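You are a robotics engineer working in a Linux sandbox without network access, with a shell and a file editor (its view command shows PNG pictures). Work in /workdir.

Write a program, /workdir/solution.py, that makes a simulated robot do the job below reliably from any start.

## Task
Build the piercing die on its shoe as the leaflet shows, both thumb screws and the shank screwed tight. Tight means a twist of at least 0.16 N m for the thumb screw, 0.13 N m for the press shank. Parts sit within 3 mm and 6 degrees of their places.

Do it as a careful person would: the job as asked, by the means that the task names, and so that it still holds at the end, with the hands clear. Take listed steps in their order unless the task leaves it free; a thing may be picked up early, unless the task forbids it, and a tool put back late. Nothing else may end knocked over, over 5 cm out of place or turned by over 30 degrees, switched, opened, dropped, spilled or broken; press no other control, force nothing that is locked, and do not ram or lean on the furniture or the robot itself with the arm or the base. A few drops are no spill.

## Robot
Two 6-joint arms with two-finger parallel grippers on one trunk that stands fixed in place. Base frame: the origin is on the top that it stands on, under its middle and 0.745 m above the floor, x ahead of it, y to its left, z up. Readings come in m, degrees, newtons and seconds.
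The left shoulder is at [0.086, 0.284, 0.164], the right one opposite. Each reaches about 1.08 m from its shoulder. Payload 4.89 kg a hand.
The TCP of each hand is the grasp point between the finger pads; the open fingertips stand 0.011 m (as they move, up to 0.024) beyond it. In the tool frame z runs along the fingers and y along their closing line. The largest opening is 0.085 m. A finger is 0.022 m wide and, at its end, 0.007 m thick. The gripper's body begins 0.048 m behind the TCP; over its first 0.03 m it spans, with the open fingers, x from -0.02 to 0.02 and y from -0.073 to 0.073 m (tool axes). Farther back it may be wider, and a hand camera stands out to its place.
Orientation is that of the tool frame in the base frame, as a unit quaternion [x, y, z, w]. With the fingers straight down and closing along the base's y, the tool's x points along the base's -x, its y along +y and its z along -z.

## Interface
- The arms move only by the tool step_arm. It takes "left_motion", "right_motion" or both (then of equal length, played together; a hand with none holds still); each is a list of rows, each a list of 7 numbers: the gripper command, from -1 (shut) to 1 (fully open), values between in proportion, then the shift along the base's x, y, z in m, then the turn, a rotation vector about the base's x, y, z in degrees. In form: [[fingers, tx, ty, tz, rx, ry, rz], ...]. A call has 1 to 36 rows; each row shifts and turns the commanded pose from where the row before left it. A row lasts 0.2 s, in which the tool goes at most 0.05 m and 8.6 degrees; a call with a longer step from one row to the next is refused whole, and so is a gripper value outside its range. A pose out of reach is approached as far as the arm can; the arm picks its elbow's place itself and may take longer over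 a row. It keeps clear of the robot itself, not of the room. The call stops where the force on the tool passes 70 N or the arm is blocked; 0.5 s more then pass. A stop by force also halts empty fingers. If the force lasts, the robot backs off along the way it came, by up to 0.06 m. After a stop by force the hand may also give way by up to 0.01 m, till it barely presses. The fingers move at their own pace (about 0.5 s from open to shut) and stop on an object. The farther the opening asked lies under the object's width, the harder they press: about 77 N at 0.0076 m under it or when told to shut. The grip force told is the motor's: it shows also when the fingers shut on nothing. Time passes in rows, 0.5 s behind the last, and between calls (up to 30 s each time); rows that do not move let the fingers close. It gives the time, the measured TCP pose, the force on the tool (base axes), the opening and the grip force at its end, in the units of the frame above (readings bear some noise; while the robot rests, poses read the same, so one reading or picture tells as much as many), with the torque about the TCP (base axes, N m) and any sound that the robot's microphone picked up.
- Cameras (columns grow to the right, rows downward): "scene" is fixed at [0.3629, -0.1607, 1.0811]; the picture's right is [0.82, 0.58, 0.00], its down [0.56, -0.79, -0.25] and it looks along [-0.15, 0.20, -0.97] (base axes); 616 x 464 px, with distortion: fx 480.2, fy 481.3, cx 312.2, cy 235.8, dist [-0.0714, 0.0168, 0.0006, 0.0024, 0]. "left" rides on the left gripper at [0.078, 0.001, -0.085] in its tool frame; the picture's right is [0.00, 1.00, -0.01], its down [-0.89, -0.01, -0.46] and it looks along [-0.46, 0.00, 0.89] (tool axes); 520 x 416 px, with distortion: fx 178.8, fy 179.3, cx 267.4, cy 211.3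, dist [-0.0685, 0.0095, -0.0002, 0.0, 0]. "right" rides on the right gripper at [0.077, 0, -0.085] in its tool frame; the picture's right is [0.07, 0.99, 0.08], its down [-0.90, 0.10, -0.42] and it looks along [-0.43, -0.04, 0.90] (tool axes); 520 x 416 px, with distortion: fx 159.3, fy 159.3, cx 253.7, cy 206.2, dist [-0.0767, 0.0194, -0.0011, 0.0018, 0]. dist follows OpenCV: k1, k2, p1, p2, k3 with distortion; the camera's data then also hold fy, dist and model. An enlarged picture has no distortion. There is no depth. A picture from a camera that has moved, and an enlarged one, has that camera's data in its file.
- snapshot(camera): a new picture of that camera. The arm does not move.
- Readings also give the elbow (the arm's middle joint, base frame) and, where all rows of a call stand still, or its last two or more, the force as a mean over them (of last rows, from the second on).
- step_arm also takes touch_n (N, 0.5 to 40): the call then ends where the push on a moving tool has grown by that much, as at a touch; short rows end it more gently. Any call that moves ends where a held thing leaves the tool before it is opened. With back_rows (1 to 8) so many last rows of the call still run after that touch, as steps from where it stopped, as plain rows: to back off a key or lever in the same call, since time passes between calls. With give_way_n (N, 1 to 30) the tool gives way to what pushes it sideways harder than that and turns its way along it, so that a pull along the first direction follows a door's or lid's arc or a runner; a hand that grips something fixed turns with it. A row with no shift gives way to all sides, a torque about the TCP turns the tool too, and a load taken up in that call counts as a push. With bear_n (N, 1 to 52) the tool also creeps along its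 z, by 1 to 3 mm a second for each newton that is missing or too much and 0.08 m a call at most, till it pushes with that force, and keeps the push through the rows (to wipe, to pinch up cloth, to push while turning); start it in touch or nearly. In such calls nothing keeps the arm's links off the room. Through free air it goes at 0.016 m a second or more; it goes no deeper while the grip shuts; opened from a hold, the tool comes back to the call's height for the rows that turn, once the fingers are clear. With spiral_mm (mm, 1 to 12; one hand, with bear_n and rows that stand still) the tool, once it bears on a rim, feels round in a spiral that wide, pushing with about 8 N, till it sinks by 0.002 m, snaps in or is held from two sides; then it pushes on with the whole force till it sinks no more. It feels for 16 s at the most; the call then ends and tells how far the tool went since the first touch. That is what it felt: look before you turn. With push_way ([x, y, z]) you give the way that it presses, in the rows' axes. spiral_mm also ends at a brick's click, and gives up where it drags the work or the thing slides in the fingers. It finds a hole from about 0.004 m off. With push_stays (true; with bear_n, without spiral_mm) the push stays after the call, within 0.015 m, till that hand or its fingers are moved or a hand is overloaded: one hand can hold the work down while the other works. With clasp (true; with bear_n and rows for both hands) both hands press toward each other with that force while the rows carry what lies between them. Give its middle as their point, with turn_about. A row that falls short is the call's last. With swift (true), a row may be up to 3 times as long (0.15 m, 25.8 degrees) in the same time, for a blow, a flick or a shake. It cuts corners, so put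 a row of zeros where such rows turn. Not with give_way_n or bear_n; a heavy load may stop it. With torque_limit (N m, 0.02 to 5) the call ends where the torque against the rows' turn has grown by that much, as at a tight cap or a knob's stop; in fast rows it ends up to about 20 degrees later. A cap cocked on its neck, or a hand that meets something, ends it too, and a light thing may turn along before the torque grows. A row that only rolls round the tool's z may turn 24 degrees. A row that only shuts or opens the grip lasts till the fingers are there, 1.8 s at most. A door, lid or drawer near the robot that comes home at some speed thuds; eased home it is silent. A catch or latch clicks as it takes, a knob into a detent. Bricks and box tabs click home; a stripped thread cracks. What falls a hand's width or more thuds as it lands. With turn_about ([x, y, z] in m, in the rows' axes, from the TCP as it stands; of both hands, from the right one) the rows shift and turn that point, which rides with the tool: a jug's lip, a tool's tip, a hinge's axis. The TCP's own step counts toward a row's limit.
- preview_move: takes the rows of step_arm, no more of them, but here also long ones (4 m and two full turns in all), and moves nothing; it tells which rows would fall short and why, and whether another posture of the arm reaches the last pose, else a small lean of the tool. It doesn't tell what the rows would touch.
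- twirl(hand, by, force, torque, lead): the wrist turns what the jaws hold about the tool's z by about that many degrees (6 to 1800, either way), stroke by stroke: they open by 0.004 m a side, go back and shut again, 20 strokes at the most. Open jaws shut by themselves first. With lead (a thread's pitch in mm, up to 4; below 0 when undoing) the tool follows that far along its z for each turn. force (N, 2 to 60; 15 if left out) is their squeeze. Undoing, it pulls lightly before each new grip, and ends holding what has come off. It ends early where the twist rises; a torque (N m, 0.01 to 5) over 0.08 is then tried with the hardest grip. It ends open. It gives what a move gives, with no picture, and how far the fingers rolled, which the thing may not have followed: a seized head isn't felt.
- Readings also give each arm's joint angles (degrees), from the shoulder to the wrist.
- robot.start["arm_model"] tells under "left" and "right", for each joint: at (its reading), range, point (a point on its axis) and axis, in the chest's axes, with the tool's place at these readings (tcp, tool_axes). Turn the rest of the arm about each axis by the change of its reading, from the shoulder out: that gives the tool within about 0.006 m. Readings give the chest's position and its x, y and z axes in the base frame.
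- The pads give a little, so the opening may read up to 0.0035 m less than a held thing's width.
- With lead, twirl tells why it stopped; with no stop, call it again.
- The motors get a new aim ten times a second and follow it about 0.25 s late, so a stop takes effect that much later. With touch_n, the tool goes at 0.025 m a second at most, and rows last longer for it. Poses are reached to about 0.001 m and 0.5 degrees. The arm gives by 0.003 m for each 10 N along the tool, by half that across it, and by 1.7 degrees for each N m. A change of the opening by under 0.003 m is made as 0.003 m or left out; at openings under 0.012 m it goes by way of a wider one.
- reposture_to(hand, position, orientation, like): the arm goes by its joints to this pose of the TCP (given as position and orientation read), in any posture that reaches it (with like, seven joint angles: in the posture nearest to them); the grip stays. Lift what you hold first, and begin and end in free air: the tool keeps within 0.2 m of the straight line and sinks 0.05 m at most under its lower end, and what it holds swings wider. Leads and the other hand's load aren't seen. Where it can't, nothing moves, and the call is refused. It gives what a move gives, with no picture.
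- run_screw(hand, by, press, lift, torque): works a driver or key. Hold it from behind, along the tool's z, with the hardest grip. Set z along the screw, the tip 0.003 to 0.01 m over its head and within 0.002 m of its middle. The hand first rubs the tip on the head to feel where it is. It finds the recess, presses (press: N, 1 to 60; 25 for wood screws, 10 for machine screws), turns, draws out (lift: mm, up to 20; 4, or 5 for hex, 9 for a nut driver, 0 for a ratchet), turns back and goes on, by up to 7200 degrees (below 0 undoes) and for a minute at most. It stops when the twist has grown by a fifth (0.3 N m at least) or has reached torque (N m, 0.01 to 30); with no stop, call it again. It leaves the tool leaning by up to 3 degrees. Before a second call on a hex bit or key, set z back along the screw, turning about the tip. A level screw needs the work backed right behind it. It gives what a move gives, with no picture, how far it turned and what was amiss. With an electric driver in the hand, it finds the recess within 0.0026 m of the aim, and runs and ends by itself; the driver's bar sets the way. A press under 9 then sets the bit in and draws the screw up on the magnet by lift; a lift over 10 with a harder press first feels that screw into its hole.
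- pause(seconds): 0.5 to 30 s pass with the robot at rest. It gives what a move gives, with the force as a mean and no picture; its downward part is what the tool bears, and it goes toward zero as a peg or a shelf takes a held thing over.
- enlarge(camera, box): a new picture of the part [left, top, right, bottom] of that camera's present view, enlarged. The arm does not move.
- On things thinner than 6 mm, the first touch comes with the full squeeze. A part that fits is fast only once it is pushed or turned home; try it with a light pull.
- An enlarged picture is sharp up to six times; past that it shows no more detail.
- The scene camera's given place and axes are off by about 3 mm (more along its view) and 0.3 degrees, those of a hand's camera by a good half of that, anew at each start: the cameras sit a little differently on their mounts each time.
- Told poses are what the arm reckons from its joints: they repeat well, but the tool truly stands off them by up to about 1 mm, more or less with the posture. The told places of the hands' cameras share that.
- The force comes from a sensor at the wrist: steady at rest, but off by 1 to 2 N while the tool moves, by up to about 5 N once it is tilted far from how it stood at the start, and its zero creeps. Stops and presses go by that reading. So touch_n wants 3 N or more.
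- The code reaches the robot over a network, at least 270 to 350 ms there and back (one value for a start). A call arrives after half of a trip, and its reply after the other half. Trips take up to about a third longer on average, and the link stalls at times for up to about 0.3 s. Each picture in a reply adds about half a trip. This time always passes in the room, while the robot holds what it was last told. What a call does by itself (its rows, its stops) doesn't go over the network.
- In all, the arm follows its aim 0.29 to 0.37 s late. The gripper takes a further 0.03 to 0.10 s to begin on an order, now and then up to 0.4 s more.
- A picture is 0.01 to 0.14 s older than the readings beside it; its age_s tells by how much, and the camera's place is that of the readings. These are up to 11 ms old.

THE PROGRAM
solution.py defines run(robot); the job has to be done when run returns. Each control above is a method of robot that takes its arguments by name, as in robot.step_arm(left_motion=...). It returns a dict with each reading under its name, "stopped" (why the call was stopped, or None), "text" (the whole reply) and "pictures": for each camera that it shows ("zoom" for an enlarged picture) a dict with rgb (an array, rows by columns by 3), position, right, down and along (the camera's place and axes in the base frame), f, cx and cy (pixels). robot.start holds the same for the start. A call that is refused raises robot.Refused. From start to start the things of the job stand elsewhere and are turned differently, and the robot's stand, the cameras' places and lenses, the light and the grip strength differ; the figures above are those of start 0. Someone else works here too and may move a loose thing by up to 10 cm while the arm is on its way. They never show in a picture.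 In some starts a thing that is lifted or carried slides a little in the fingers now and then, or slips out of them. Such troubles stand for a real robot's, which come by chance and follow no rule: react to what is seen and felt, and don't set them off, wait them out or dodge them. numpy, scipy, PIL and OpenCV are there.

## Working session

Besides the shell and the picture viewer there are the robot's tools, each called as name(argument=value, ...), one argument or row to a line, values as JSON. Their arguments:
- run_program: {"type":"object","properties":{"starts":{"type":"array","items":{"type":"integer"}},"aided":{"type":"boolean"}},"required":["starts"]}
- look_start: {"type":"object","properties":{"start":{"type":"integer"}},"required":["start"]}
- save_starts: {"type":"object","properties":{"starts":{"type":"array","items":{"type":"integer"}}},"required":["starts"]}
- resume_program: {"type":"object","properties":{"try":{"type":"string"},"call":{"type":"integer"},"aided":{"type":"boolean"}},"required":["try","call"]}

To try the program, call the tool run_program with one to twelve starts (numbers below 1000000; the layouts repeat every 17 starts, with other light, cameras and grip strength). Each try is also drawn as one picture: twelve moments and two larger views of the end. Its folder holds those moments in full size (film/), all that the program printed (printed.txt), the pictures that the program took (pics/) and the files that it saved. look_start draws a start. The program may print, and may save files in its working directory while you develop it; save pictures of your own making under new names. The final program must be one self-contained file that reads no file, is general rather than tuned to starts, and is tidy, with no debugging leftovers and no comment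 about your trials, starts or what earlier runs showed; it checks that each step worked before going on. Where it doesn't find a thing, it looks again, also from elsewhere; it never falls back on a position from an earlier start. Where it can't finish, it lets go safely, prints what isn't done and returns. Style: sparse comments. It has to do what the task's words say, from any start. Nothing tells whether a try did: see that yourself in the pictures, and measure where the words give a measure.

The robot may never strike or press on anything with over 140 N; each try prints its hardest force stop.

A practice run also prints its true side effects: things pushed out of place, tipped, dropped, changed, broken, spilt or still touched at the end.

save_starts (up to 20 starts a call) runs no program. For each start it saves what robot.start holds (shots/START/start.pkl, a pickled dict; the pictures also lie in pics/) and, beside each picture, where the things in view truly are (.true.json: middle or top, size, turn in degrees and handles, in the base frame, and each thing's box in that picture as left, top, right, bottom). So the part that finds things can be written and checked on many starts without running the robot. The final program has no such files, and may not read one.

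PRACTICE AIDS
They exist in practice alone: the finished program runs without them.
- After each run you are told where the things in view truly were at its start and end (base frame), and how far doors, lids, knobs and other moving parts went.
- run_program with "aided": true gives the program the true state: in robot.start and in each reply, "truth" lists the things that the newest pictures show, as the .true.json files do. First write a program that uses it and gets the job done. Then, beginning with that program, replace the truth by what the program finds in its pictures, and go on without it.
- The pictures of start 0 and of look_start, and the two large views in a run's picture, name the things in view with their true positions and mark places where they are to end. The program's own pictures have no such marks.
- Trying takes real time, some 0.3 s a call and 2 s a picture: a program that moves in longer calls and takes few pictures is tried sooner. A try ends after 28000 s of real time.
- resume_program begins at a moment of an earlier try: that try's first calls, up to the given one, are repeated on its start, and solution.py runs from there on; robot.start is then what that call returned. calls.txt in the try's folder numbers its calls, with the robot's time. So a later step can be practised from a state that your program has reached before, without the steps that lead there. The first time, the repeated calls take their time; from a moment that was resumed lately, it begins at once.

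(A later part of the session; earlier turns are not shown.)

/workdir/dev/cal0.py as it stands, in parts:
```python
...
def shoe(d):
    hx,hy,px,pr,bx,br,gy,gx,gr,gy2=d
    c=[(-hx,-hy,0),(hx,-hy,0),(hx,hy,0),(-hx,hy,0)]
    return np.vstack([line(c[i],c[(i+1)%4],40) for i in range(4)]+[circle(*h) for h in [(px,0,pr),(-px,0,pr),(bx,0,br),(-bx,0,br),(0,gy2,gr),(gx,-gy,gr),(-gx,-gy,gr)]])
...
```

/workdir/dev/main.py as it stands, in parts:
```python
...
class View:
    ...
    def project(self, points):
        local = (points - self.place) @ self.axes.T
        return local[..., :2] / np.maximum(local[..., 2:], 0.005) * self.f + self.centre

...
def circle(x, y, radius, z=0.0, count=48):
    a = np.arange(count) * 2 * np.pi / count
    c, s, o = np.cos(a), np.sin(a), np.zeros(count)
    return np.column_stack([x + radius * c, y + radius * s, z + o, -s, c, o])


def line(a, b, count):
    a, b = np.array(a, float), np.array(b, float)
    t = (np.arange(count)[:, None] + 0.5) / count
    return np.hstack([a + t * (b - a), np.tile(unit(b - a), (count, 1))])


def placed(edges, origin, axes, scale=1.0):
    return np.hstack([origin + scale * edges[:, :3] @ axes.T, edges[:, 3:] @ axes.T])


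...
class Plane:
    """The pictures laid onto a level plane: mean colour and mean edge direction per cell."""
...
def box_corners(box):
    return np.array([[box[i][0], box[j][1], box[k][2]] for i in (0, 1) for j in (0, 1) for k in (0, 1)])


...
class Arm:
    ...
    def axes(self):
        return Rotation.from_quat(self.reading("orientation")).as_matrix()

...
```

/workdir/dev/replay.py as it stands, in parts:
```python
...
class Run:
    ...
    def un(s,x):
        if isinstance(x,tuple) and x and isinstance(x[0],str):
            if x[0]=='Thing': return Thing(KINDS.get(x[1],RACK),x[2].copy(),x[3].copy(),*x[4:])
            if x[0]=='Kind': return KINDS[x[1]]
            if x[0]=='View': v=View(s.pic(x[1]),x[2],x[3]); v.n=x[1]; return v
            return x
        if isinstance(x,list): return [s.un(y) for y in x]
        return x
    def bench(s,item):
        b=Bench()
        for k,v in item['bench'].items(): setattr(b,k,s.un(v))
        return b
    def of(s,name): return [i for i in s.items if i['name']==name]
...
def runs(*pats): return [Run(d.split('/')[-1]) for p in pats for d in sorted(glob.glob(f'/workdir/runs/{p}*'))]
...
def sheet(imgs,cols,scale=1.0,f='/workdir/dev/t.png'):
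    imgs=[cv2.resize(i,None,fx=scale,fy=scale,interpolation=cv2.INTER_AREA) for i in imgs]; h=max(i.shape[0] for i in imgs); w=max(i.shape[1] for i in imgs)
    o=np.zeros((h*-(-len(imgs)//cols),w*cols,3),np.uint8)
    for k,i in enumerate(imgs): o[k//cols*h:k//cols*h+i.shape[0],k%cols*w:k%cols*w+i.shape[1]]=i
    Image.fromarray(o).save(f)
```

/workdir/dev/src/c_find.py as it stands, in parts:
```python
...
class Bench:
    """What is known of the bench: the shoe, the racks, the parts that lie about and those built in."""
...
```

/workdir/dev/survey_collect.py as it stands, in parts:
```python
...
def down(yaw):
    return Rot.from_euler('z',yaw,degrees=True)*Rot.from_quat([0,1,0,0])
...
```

```bash
cd /workdir && cat dev/build.py dev/hooks.py dev/hook_job.txt dev/hook_keep.txt dev/replay.py dev/drop.py dev/ed.py dev/lg.py
```

```text
import sys, glob
s=''.join(open(f).read() for f in sorted(glob.glob('/workdir/dev/src/*.py')))
open('/workdir/dev/main.py','w').write(s)
if 'final' not in sys.argv:
    h=open('/workdir/dev/hooks.py').read()
    h=h.replace('HOOK_JOB',repr(open('/workdir/dev/hook_job.txt').read().split())).replace('HOOK_KEEP',repr(open('/workdir/dev/hook_keep.txt').read().split()))
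    s+=h
    for extra in sys.argv[1:]: s+='\n'+open(extra).read()
open('/workdir/solution.py','w').write(s)
compile(s,'solution.py','exec')


# ======================= DEV HOOKS =======================
import time as _time, pickle as _pickle, traceback as _tb, functools as _ft
np.set_printoptions(precision=4, suppress=True, linewidth=250)
class _Rec:
    def __init__(s, robot):
        s.r=robot; s.start=robot.start; s.Refused=robot.Refused; s.n=0; s.f=open('log.txt','w'); s.truth={}; s.t0=_time.time(); s.npic=0; s.items=[]; s.sim=0
        s.see(robot.start)
    def log(s,*a): print(*a,file=s.f); s.f.flush()
    def see(s,r):
        for t in r.get('truth') or []:
            k=(t['name'],*t['centre'],t['tilt'])
            if k not in s.truth:
                s.truth[k]=1; s.log('      TRUTH',t['name'],t['centre'],'yaw',t['yaw'],'tilt',t['tilt'],t['foot_top_z'])
    def __getattr__(s,name):
        def f(**k):
            s.n+=1
            try: r=getattr(s.r,name)(**k)
            except s.Refused as e:
                s.log('  #%d'%s.n,name,'REFUSED',e); raise
            h=k.get('hand') or ('left' if 'left_motion' in k else 'right' if 'right_motion' in k else s.__dict__.get('h','right')); s.h=h
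            a={q:v for q,v in k.items() if not q.endswith('_motion')}; m=''
            if h+'_motion' in k:
                M=np.array(k[h+'_motion']); m='%s n%d g%.1f d%s w%s'%(h[0],len(M),(M[-1,0]+1)*42.5,np.round(M[:,1:4].sum(0)*1e3,1).tolist(),np.round(M[:,4:].sum(0),1).tolist())
            o=''
            if h+'_position' in r:
                s.sim=r['time_s']; R=Rotation.from_quat(r[h+'_orientation']).as_matrix()
                o='t%.0f p%s y%.0f lean%s F%s T%s o%.1f/%.0f'%(r['time_s'],np.round(np.array(r[h+'_position'])*1e3,1).tolist(),np.degrees(np.arctan2(-R[0,1],R[1,1])),np.round(np.degrees(R[:2,2]),1).tolist(),r[h+'_force'],r[h+'_ft_torque'],r[h+'_opening']*1e3,r[h+'_finger_force'])
            extra=[l for l in r['text'].split('\n') if not l.startswith(('time_s','left_','right_','chest','left joints','right joints')) and 'times; it has' not in l]
            if 'zoom' in (r.get('pictures') or {}): s.npic+=1; o+=' PIC%d'%s.npic
            s.log('  #%d'%s.n,name,m,a or '','->',o,' | '.join(extra)); s.see(r); s.last=r
            return r
        return f
def _fmt(x):
    if isinstance(x,Thing) and x.kind is None: return 'tool'
    if isinstance(x,Thing): return '<%s %s yaw%.1f up%s>'%(x.kind.name,np.round(x.top*1e3,1).tolist(),x.yaw,np.round(x.axes[:,2],3).tolist())
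    if isinstance(x,Kind): return x.name
    if isinstance(x,Arm): return x.name
    if isinstance(x,View): return 'PIC%d'%x.n
    if isinstance(x,Seat): return 'seat(%s %g %g)'%(x.kind.name,x.x,x.y)
    if isinstance(x,(list,tuple)): return '['+', '.join(_fmt(y) for y in x[:6])+']'
    if isinstance(x,np.ndarray): return str(x) if x.size<8 else 'array'
    if isinstance(x,float): return '%.4g'%x
    return str(x)
def _plain(x):
    if isinstance(x,Thing): return ('Thing',x.kind and x.kind.name,x.top.copy(),x.axes.copy(),x.trust)
    if isinstance(x,Kind): return ('Kind',x.name)
    if isinstance(x,View): return ('View',x.n,x.fix0,x.hulls0)
    if isinstance(x,Arm): return ('Arm',x.name,x.position,x.axes,x.opening)
    if isinstance(x,(list,tuple)): return [_plain(y) for y in x]
    if isinstance(x,dict): return {k:_plain(v) for k,v in x.items() if isinstance(k,str)}
    if isinstance(x,Seat): return _fmt(x)
    return None if callable(x) else x
def _wrap(cls,name,keep=False):
    if not hasattr(cls,name): return
    g=getattr(cls,name)
    def f(self,*a,**k):
        _R.log('>',name,*[_fmt(x) for x in a],'[real %.0f]'%(_time.time()-_R.t0))
        if keep: item=dict(name=name,call=_R.n,args=_plain(a),kw=_plain(k),bench=_plain(vars(_J.bench)),truth=_R.last.get('truth')); _R.items.append(item)
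        try: r=g(self,*a,**k)
        except Trouble as e:
            _R.log('!',name,'TROUBLE',e); raise
        if keep: item['result']=_plain(r)
        if r is not None or keep: _R.log('<',name,_fmt(r))
        if name=='calibrate': _R.log('< shoe',_fmt(self.bench.shoe),'mm',self.bench.mm,'fix',a[0].fix)
        if name=='update': _R.log('< loose',len(self.racks),len(self.loose),' '.join('%s(%d,%d:%d)'%(t.kind.name.split()[-1],*(t.top[:2]*1e3),t.trust*100) for t in self.loose))
        if name=='view_deck': _R.log('< deck',_fmt(self.deck))
        if name=='find_held' and r is not a[2]: _R.log('SLID',_fmt(a[2]),'->',_fmt(r))
        return r
    setattr(cls,name,f)
_vi=View.__init__
def _vinit(self,picture,fix,hulls=()):
    _vi(self,picture,fix,hulls); self.n=_R.npic; self.fix0=np.array(fix); self.hulls0=np.array(hulls)
View.__init__=_vinit
_ji=Job.__init__
def _jinit(self,robot):
    global _J
    _J=self; _ji(self,robot)
Job.__init__=_jinit
for _n in HOOK_JOB: _wrap(Job,_n)
for _n in HOOK_KEEP: _wrap(Job,_n,True); _wrap(Bench,_n,True)
_run=run
def run(robot):
    global _R
    _R=_Rec(robot)
    try: _run(_R)
    except Exception: _R.log(_tb.format_exc()); print(_tb.format_exc().strip().split('\n')[-1][-150:])
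    finally:
        _pickle.dump(_R.items,open('items.pkl','wb')); _R.log('END real %.0f sim %.0f'%(_time.time()-_R.t0,_R.sim))
find_shoe feel_shoe calibrate survey look_over hover_over pick close_on insert touch_top view_deck turn_in tighten fit_part centre_deck clear_up take_stock
update find_near find_held notice find_built
import pickle,glob,json,re,time,sys
from PIL import Image
exec(''.join(open(f).read() for f in sorted(glob.glob('/workdir/dev/src/*.py'))))
np.set_printoptions(precision=2,suppress=True,linewidth=200)
KINDS={v.name:v for v in list(globals().values()) if isinstance(v,Kind)}
class Run:
    def __init__(s,name):
        s.name=name; s.d=f'/workdir/runs/{name}'; s.items=pickle.load(open(s.d+'/items.pkl','rb')); s.P=sorted(glob.glob(s.d+'/pics/*zoom.png'),key=lambda f:int(f.split('/')[-1].split('_')[0]))
    def pic(s,n):
        f=s.P[n-1]; j=json.load(open(f[:-3]+'json')); j=dict(j.get('camera',j) if isinstance(j.get('camera'),dict) else j); j['rgb']=np.array(Image.open(f).convert('RGB')); return j
    def un(s,x):
        if isinstance(x,tuple) and x and isinstance(x[0],str):
            if x[0]=='Thing': return Thing(KINDS.get(x[1],RACK),x[2].copy(),x[3].copy(),*x[4:])
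            if x[0]=='Kind': return KINDS[x[1]]
            if x[0]=='View': v=View(s.pic(x[1]),x[2],x[3]); v.n=x[1]; return v
            return x
        if isinstance(x,list): return [s.un(y) for y in x]
        return x
    def bench(s,item):
        b=Bench()
        for k,v in item['bench'].items(): setattr(b,k,s.un(v))
        return b
    def of(s,name): return [i for i in s.items if i['name']==name]
    def truth(s,upto):
        T=[];n=0
        for l in open(s.d+'/log.txt'):
            m=re.match(r'  #(\d+) ',l)
            if m: n=int(m[1])
            if n>upto: break
            m=re.match(r' +TRUTH (.*?) (\[.*?\]) yaw (\S+) tilt (\S+) (\[.*\])',l)
            if m: T.append(dict(name=m[1],c=np.array(eval(m[2])),yaw=float(m[3]),tilt=float(m[4]),z=eval(m[5]),n=n))
        return T
def runs(*pats): return [Run(d.split('/')[-1]) for p in pats for d in sorted(glob.glob(f'/workdir/runs/{p}*'))]
def draw(view,edges,col=(0,255,0),img=None):
    img=view.rgb.clip(0,255).astype(np.uint8).copy() if img is None else img
    for p in view.project(edges[:,:3]): cv2.circle(img,tuple(int(round(v)) for v in p),1,col,-1)
    return img
def sheet(imgs,cols,scale=1.0,f='/workdir/dev/t.png'):
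    imgs=[cv2.resize(i,None,fx=scale,fy=scale,interpolation=cv2.INTER_AREA) for i in imgs]; h=max(i.shape[0] for i in imgs); w=max(i.shape[1] for i in imgs)
    o=np.zeros((h*-(-len(imgs)//cols),w*cols,3),np.uint8)
    for k,i in enumerate(imgs): o[k//cols*h:k//cols*h+i.shape[0],k%cols*w:k%cols*w+i.shape[1]]=i
    Image.fromarray(o).save(f)
def _drops(self):
    self.take_stock(); b=self.bench; rng=np.random.default_rng(int(b.mm*1e9))
    seats=[s for step in LEAFLET for s in step]; follow=Arm.follow; known=[]
    for i in rng.permutation(len(seats))[:14]:
        seat=seats[i]
        def dropping(arm,poses):
            rows=arm.rows(poses); k=rng.integers(0,len(rows)); arm.held=None; arm.asked=arm.opening+0.012
            arm.play(rows[:k]+[[arm.row()[0]]+r[1:] for r in rows[k:k+2]]+[arm.row()]*10); raise Slipped('x')
        try:
            arm=self.pick(seat.kind); Arm.follow=dropping
            self.insert(arm,seat,self.seat_for(arm,seat))
        except Slipped: pass
        except Trouble as e: _R.log('SKIP',e); continue
        finally: Arm.follow=follow
        at=arm.position; arm.back_off(0.2)
        wide=self.views_of(np.r_[at[:2],b.level+0.015],0.16,0.2)
        def new(T): return [t for t in T if t['name']==seat.kind.name and not any(u.kind is seat.kind and np.linalg.norm(u.top[:2]-t['centre'][:2])<0.006 for u in b.loose) and not any(np.linalg.norm(np.subtract(t['centre'],c))<0.004 for c in known)]
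        T=new(_R.last['truth']) or new(self.robot.snapshot(camera='scene')['truth']); close=[]
        if T:
            close=self.views_of(np.array(T[0]['centre']),max(seat.kind.length,seat.kind.height)*b.mm/2+0.025,0.12) if T[0]['centre'][2]>-0.02 else []
            T=sorted(new(_R.last['truth']) or T,key=lambda t:np.linalg.norm(np.subtract(t['centre'],T[0]['centre']))); known.append(T[0]['centre'])
        _R.log('DROP',seat.kind.name,at,T[:1])
        _R.items.append(dict(name='drop',call=_R.n,kind=seat.kind.name,at=at,wide=_plain(wide),close=_plain(close),bench=_plain(vars(b)),truth=T[:1],others=list(known)))
Job.build=_drops
def sub(p,a,b):
    p='/workdir/dev/src/'+p; s=open(p).read(); assert s.count(a)==1,(p,s.count(a),a); open(p,'w').write(s.replace(a,b))
def cut(p,a,b,new):
    "replace from the start of a up to the start of b (or the end if b is None)"
    p='/workdir/dev/src/'+p; s=open(p).read(); assert s.count(a)==1,(p,s.count(a),a); i=s.index(a); j=len(s) if b is None else s.index(b,i+1); open(p,'w').write(s[:i]+new+s[j:])
import sys,re
# usage: lg.py run from to  (call numbers) ; compact view
f=open(f'/workdir/runs/{sys.argv[1]}/log.txt'); a,b=int(sys.argv[2]),int(sys.argv[3]); n=0
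for l in f:
    m=re.match(r'  #(\d+) ',l)
    if m: n=int(m.group(1))
    if a<=n<=b and 'preview_move' not in l or (a<=n<=b and 'short' in l):
        l=l.strip().replace(', ',',').replace('step_arm ','').replace("the force on the tool changed by as much as was asked","TOUCH").replace("'",'')
        l=re.sub(r' w\[-?0\.\d,-?0\.\d,-?0\.\d\]','',l); l=re.sub(r'; the command.*','',l); l=re.sub(r' \[real \d+\]','',l)
        if 'T' not in sys.argv[4:]: l=re.sub(r' T\[.*?\]','',l)
        l=l.replace(' up[0.0,0.0,1.0]','')
        if l.startswith(('> look','< look','> find_near')): continue
        print(l[:330])
```

```bash
cd /workdir && cat > dev/y1.py <<'E'
exec(open('/workdir/dev/replay.py').read())
for R in runs('021'):
    for i,it in enumerate(R.of('drop')):
        b=R.bench(it); t=it['truth'][0] if it['truth'] else None
        if t: 
            c=np.array(t['centre'])
            print(R.name[-3:],i,it['kind'][:14].ljust(14),'c',np.round((c-[0,0,b.level])*1e3).astype(int),'d%d'%(np.linalg.norm(c[:2]-it['at'][:2])*1e3),'h%d'%(it['at'][2]*1e3),'yaw',t['yaw'],'tilt',t['tilt'],'foot%.0f'%((t['foot_top_z'][0]-b.level)*1e3),len(it['wide']),len(it['close']))
        else: print(R.name[-3:],i,it['kind'],'none')
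E
python3 dev/y1.py
```

```text
140 0 gauge pin      c [294 -26   7] d113 h93 yaw 81.0 tilt 90 foot-2 3 3
140 1 die spring     c [146 209  19] d72 h115 yaw 112.0 tilt 0 foot-0 3 3
140 2 piercing punch c [262  53   6] d82 h179 yaw -135.0 tilt 87 foot-3 3 3
140 3 top plate      c [ 88 215   7] d166 h142 yaw -71.0 tilt 180 foot-0 3 3
140 4 spacer ring    c [233   0   9] d47 h121 yaw 115.0 tilt 0 foot-0 3 3
140 5 stripper plate c [ 183 -101   31] d41 h153 yaw -171.0 tilt 5 foot19 3 3
140 6 gauge pin      c [ 288 -125   21] d73 h87 yaw -8.0 tilt 0 foot6 3 3
140 7 press shank none
140 8 thumb screw none
140 9 die button     c [292  17  12] d32 h82 yaw 107.0 tilt 0 foot-0 3 3
140 10 guide pillar   c [172  22  39] d6 h224 yaw 8.0 tilt 90 foot28 3 3
140 11 die button     c [281 -64  12] d80 h94 yaw 98.0 tilt 0 foot-0 3 3
140 12 spacer ring    c [217  40  12] d64 h147 yaw 17.0 tilt 90 foot-4 3 3
140 13 guide pillar   c [ 241 -185   58] d70 h148 yaw 126.0 tilt 0 foot6 3 3
141 0 press shank none
141 1 die spring     c [216 116  19] d42 h125 yaw 75.0 tilt 0 foot-0 3 3
141 2 gauge pin      c [ 243 -156   14] d33 h84 yaw -87.0 tilt 27 foot-2 3 3
141 3 thumb screw none
141 4 die spring     c [ 53 191  19] d65 h102 yaw 111.0 tilt 0 foot-0 3 3
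141 5 piercing punch c [274 197   6] d45 h144 yaw 98.0 tilt 87 foot-4 3 3
141 6 guide pillar   c [168 242   8] d292 h155 yaw -37.0 tilt 90 foot-0 3 3
141 7 gauge pin      c [274  46   6] d88 h91 yaw 32.0 tilt 90 foot-2 3 3
141 8 die button     c [200 169  12] d81 h89 yaw 21.0 tilt 180 foot-0 3 3
141 9 spacer ring    c [293 151  12] d139 h150 yaw -130.0 tilt 90 foot-5 3 3
141 10 thumb screw none
141 11 spacer ring    c [138 -52  40] d3 h168 yaw 145.0 tilt 0 foot31 3 3
141 12 stripper plate c [137  -4  35] d25 h158 yaw 89.0 tilt 0 foot31 3 3
141 13 piercing punch c [152 172   6] d97 h190 yaw -143.0 tilt 87 foot-3 3 3
142 0 piercing punch c [313 187  36] d29 h130 yaw 129.0 tilt 0 foot6 3 3
142 1 die button     c [273 138  11] d90 h94 yaw 127.0 tilt 90 foot-3 3 3
142 2 thumb screw none
142 3 gauge pin      c [ 309 -103    6] d41 h89 yaw -150.0 tilt 90 foot-3 3 3
142 4 stripper plate c [181 -68  35] d93 h157 yaw 107.0 tilt 0 foot31 3 3
142 5 gauge pin      c [ 213 -111    6] d34 h89 yaw 177.0 tilt 90 foot-2 3 3
142 6 guide pillar   c [216   7  39] d15 h153 yaw 17.0 tilt 90 foot29 3 3
142 7 gauge pin      c [272 -38   6] d40 h91 yaw 22.0 tilt 90 foot-3 3 3
142 8 die button     c [329   0  12] d68 h88 yaw 86.0 tilt 0 foot0 3 3
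142 9 spacer ring    c [370 -66   9] d72 h102 yaw 158.0 tilt 0 foot0 3 3
142 10 punch plate    c [193  11  41] d13 h153 yaw -73.0 tilt 13 foot31 3 3
142 11 thumb screw none
142 12 die spring     c [175 194  19] d50 h126 yaw 107.0 tilt 0 foot0 3 3
142 13 die spring     c [157 264  19] d34 h90 yaw 84.0 tilt 0 foot0 3 3
143 0 gauge pin      c [ 241 -172   21] d63 h84 yaw -8.0 tilt 0 foot6 3 3
143 1 press shank none
143 2 guide pillar   c [117  42  39] d30 h152 yaw 34.0 tilt 90 foot29 3 3
143 3 gauge pin      c [ 286 -204   34] d80 h83 yaw 92.0 tilt 0 foot19 3 3
143 4 thumb screw none
143 5 die button     c [263 -71  12] d33 h80 yaw 120.0 tilt 0 foot-0 3 3
143 6 die spring     c [142 165  19] d69 h102 yaw 99.0 tilt 0 foot-0 3 3
144 0 die button     c [173 -12  41] d37 h96 yaw 131.0 tilt 0 foot30 3 3
144 1 gauge pin      c [ 282 -175   20] d20 h80 yaw -82.0 tilt 0 foot6 3 3
144 2 piercing punch c [269 189   6] d31 h139 yaw -171.0 tilt 87 foot-4 3 3
144 3 die spring     c [270  35  15] d152 h163 yaw 113.0 tilt 90 foot-6 3 3
144 4 guide pillar   c [100  80  38] d28 h151 yaw -4.0 tilt 90 foot27 3 3
144 5 press shank none
144 6 guide pillar   c [ 223 -209   68] d76 h145 yaw -33.0 tilt 0 foot18 3 3
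144 7 gauge pin      c [ 261 -176   24] d58 h83 yaw -156.0 tilt 90 foot16 3 3
144 8 thumb screw none
144 9 spacer ring    c [262  96   9] d82 h128 yaw 149.0 tilt 180 foot-0 3 3
144 10 piercing punch c [221 245  35] d63 h135 yaw 105.0 tilt 0 foot6 3 3
144 11 die spring     c [ 17 251  18] d69 h105 yaw 117.0 tilt 0 foot-0 3 3
144 12 stripper plate c [  92 -186   34] d67 h110 yaw -56.0 tilt 0 foot30 3 3
145 0 die button     c [300   0  11] d64 h94 yaw 64.0 tilt 0 foot0 3 3
145 1 punch plate    c [185 -79  34] d60 h150 yaw -83.0 tilt 0 foot29 3 3
145 2 piercing punch c [305 195  34] d29 h125 yaw -77.0 tilt 0 foot5 3 3
145 3 top plate      c [102 241   6] d37 h88 yaw 90.0 tilt 0 foot0 3 3
145 4 spacer ring    c [182 -63  50] d27 h165 yaw 21.0 tilt 92 foot33 3 3
145 5 gauge pin      c [ 234 -196    6] d60 h89 yaw -11.0 tilt 90 foot-2 3 3
145 6 stripper plate c [ 60 -78   6] d154 h156 yaw 68.0 tilt 172 foot0 3 3
145 7 press shank none
145 8 piercing punch c [194  13  40] d10 h196 yaw 168.0 tilt 76 foot25 3 3
145 9 spacer ring    c [280  -8   8] d63 h142 yaw 121.0 tilt 0 foot0 3 3
145 10 gauge pin      c [ 212 -164    6] d43 h90 yaw -153.0 tilt 90 foot-3 3 3
145 11 thumb screw    c [350 -51   7] d149 h190 yaw -37.0 tilt 72 foot-13 3 3
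145 12 gauge pin      c [225  31  35] d14 h95 yaw -7.0 tilt 90 foot29 3 3
145 13 die spring     c [142 131  17] d28 h103 yaw 49.0 tilt 0 foot0 3 3
```

```bash
cd /workdir && cat > dev/y2.py <<'E'
exec(open('/workdir/dev/replay.py').read())
RR={R.name[-3:]:R for R in runs('021')}
imgs=[]
for r,i in [('145',11),('141',8),('140',9),('140',0)]:
    R=RR[r]; it=R.of('drop')[i]
    for v in R.un(it['close']): imgs.append(v.rgb.clip(0,255).astype(np.uint8))
print(imgs[0].shape)
sheet(imgs,3,0.62)
E
python3 dev/y2.py
```

```text
(417, 520, 3)
```

View /workdir/dev/t.png

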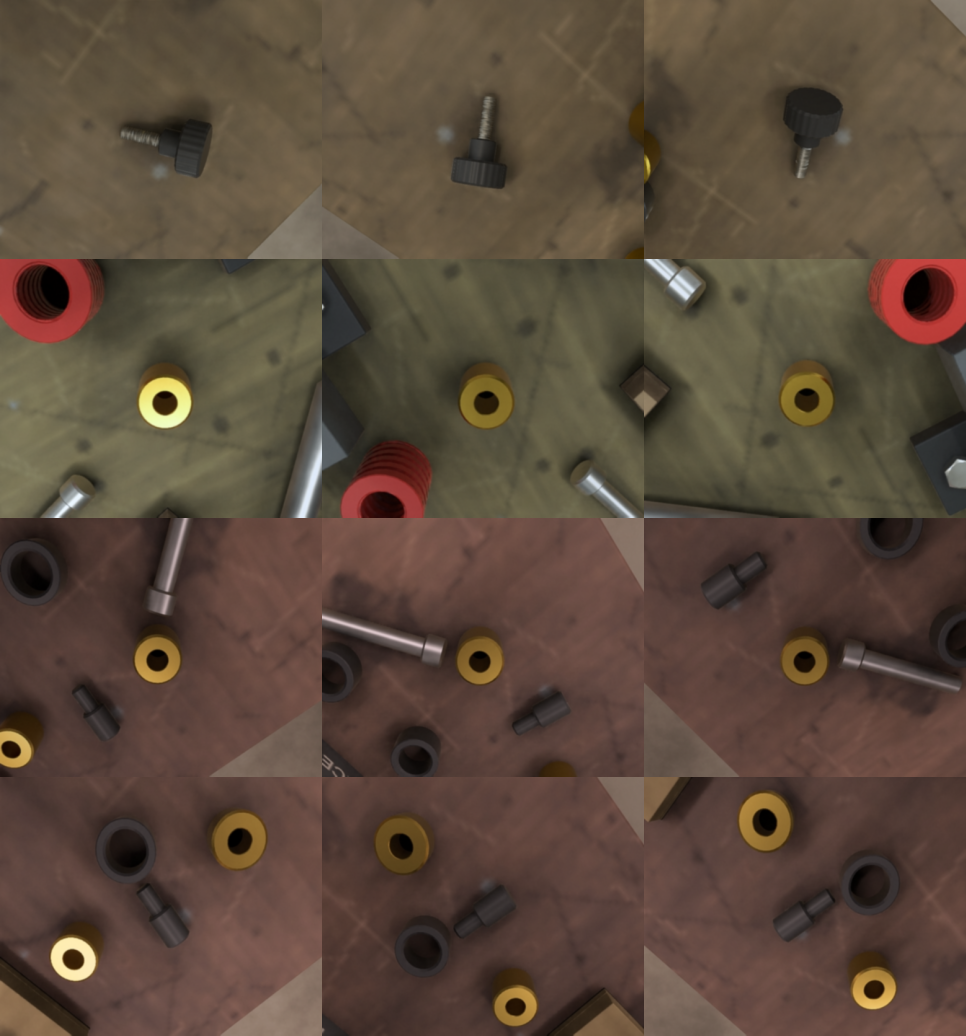

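```bash
cd /workdir
cat > dev/y2.py <<'E'
exec(open('/workdir/dev/replay.py').read())
imgs=[]
for R in runs('021'):
  for i,it in enumerate(R.of('drop')):
    if not it['truth']:
        v=R.un(it['wide'])[0]; im=v.rgb.clip(0,255).astype(np.uint8).copy(); cv2.putText(im,'%s %d %s'%(R.name[-3:],i,it['kind']),(5,25),0,0.9,(255,255,0),2); imgs.append(im)
sheet(imgs,3,0.8)
E
python3 dev/y2.py
```

```text
(no output)
```

View /workdir/dev/t.png

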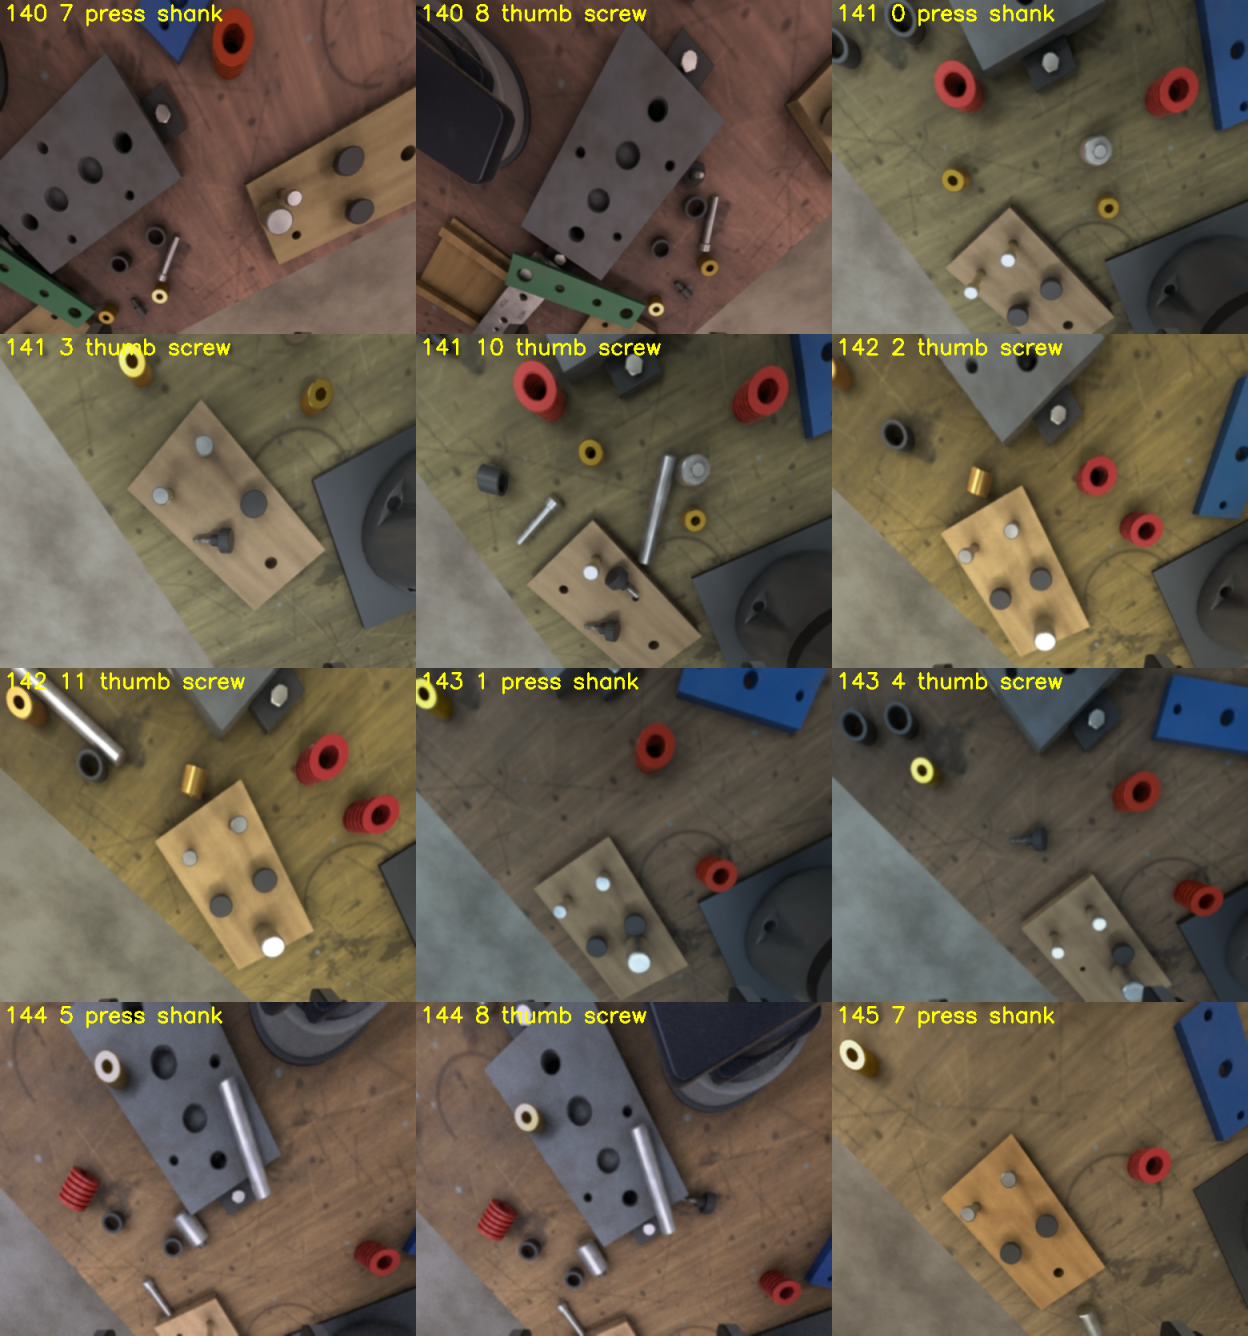

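```bash
cd /workdir
cat > dev/y2.py <<'E'
exec(open('/workdir/dev/replay.py').read())
R=runs('021_start141')[0]
it=R.of('drop')[1]; b=R.bench(it); V=R.un(it['close'])
imgs=[]
def box(x0,x1,y,z0,z1):
    P=box_corners(((x0,-y,z0),(x1,y,z1)))
    return np.vstack([line(P[i],P[j],12) for i in range(8) for j in range(i) if (P[i]!=P[j]).sum()==1])
V=R.un(R.of('drop')[0]['wide'])+R.un(it['wide'])
for v in V:
    s=np.sign(b.shoe.axes[1,0])
    e=placed(np.vstack([box(s*97.7,s*126,19,-32,-22),circle(s*112,0,7,-16,12)]),b.shoe.top,b.shoe.axes,b.mm)
    c=v.project(e[:,:3]).mean(0); im=cv2.getRectSubPix(v.rgb.clip(0,255).astype(np.uint8),(100,100),tuple(c)); im=cv2.resize(im,None,fx=4,fy=4,interpolation=cv2.INTER_CUBIC)
    for p in (v.project(e[:,:3])-c)*4+199.5: cv2.circle(im,tuple(p.round().astype(int).tolist()),1,(0,255,0),-1)
    imgs.append(im)
sheet(imgs,3,0.8)
# base plate
W=[v for i in (0,3,10,4,6) for v in R.un(R.of('drop')[i]['wide'])]
ims=[]
for z in (0,0.012):
    P=Plane(W,b.level+z,(-0.1,0.25),(0.25,0.55),0.001); im=(np.exp(P.log)-25).clip(0,255).astype(np.uint8).copy(); im[::50,::5]=255; im[::5,::50]=255; ims.append(im)
sheet(ims,2,1.3,'/workdir/dev/t2.png'); print(b.level)
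E
python3 dev/y2.py
```

```text
-0.00677027493545156
```

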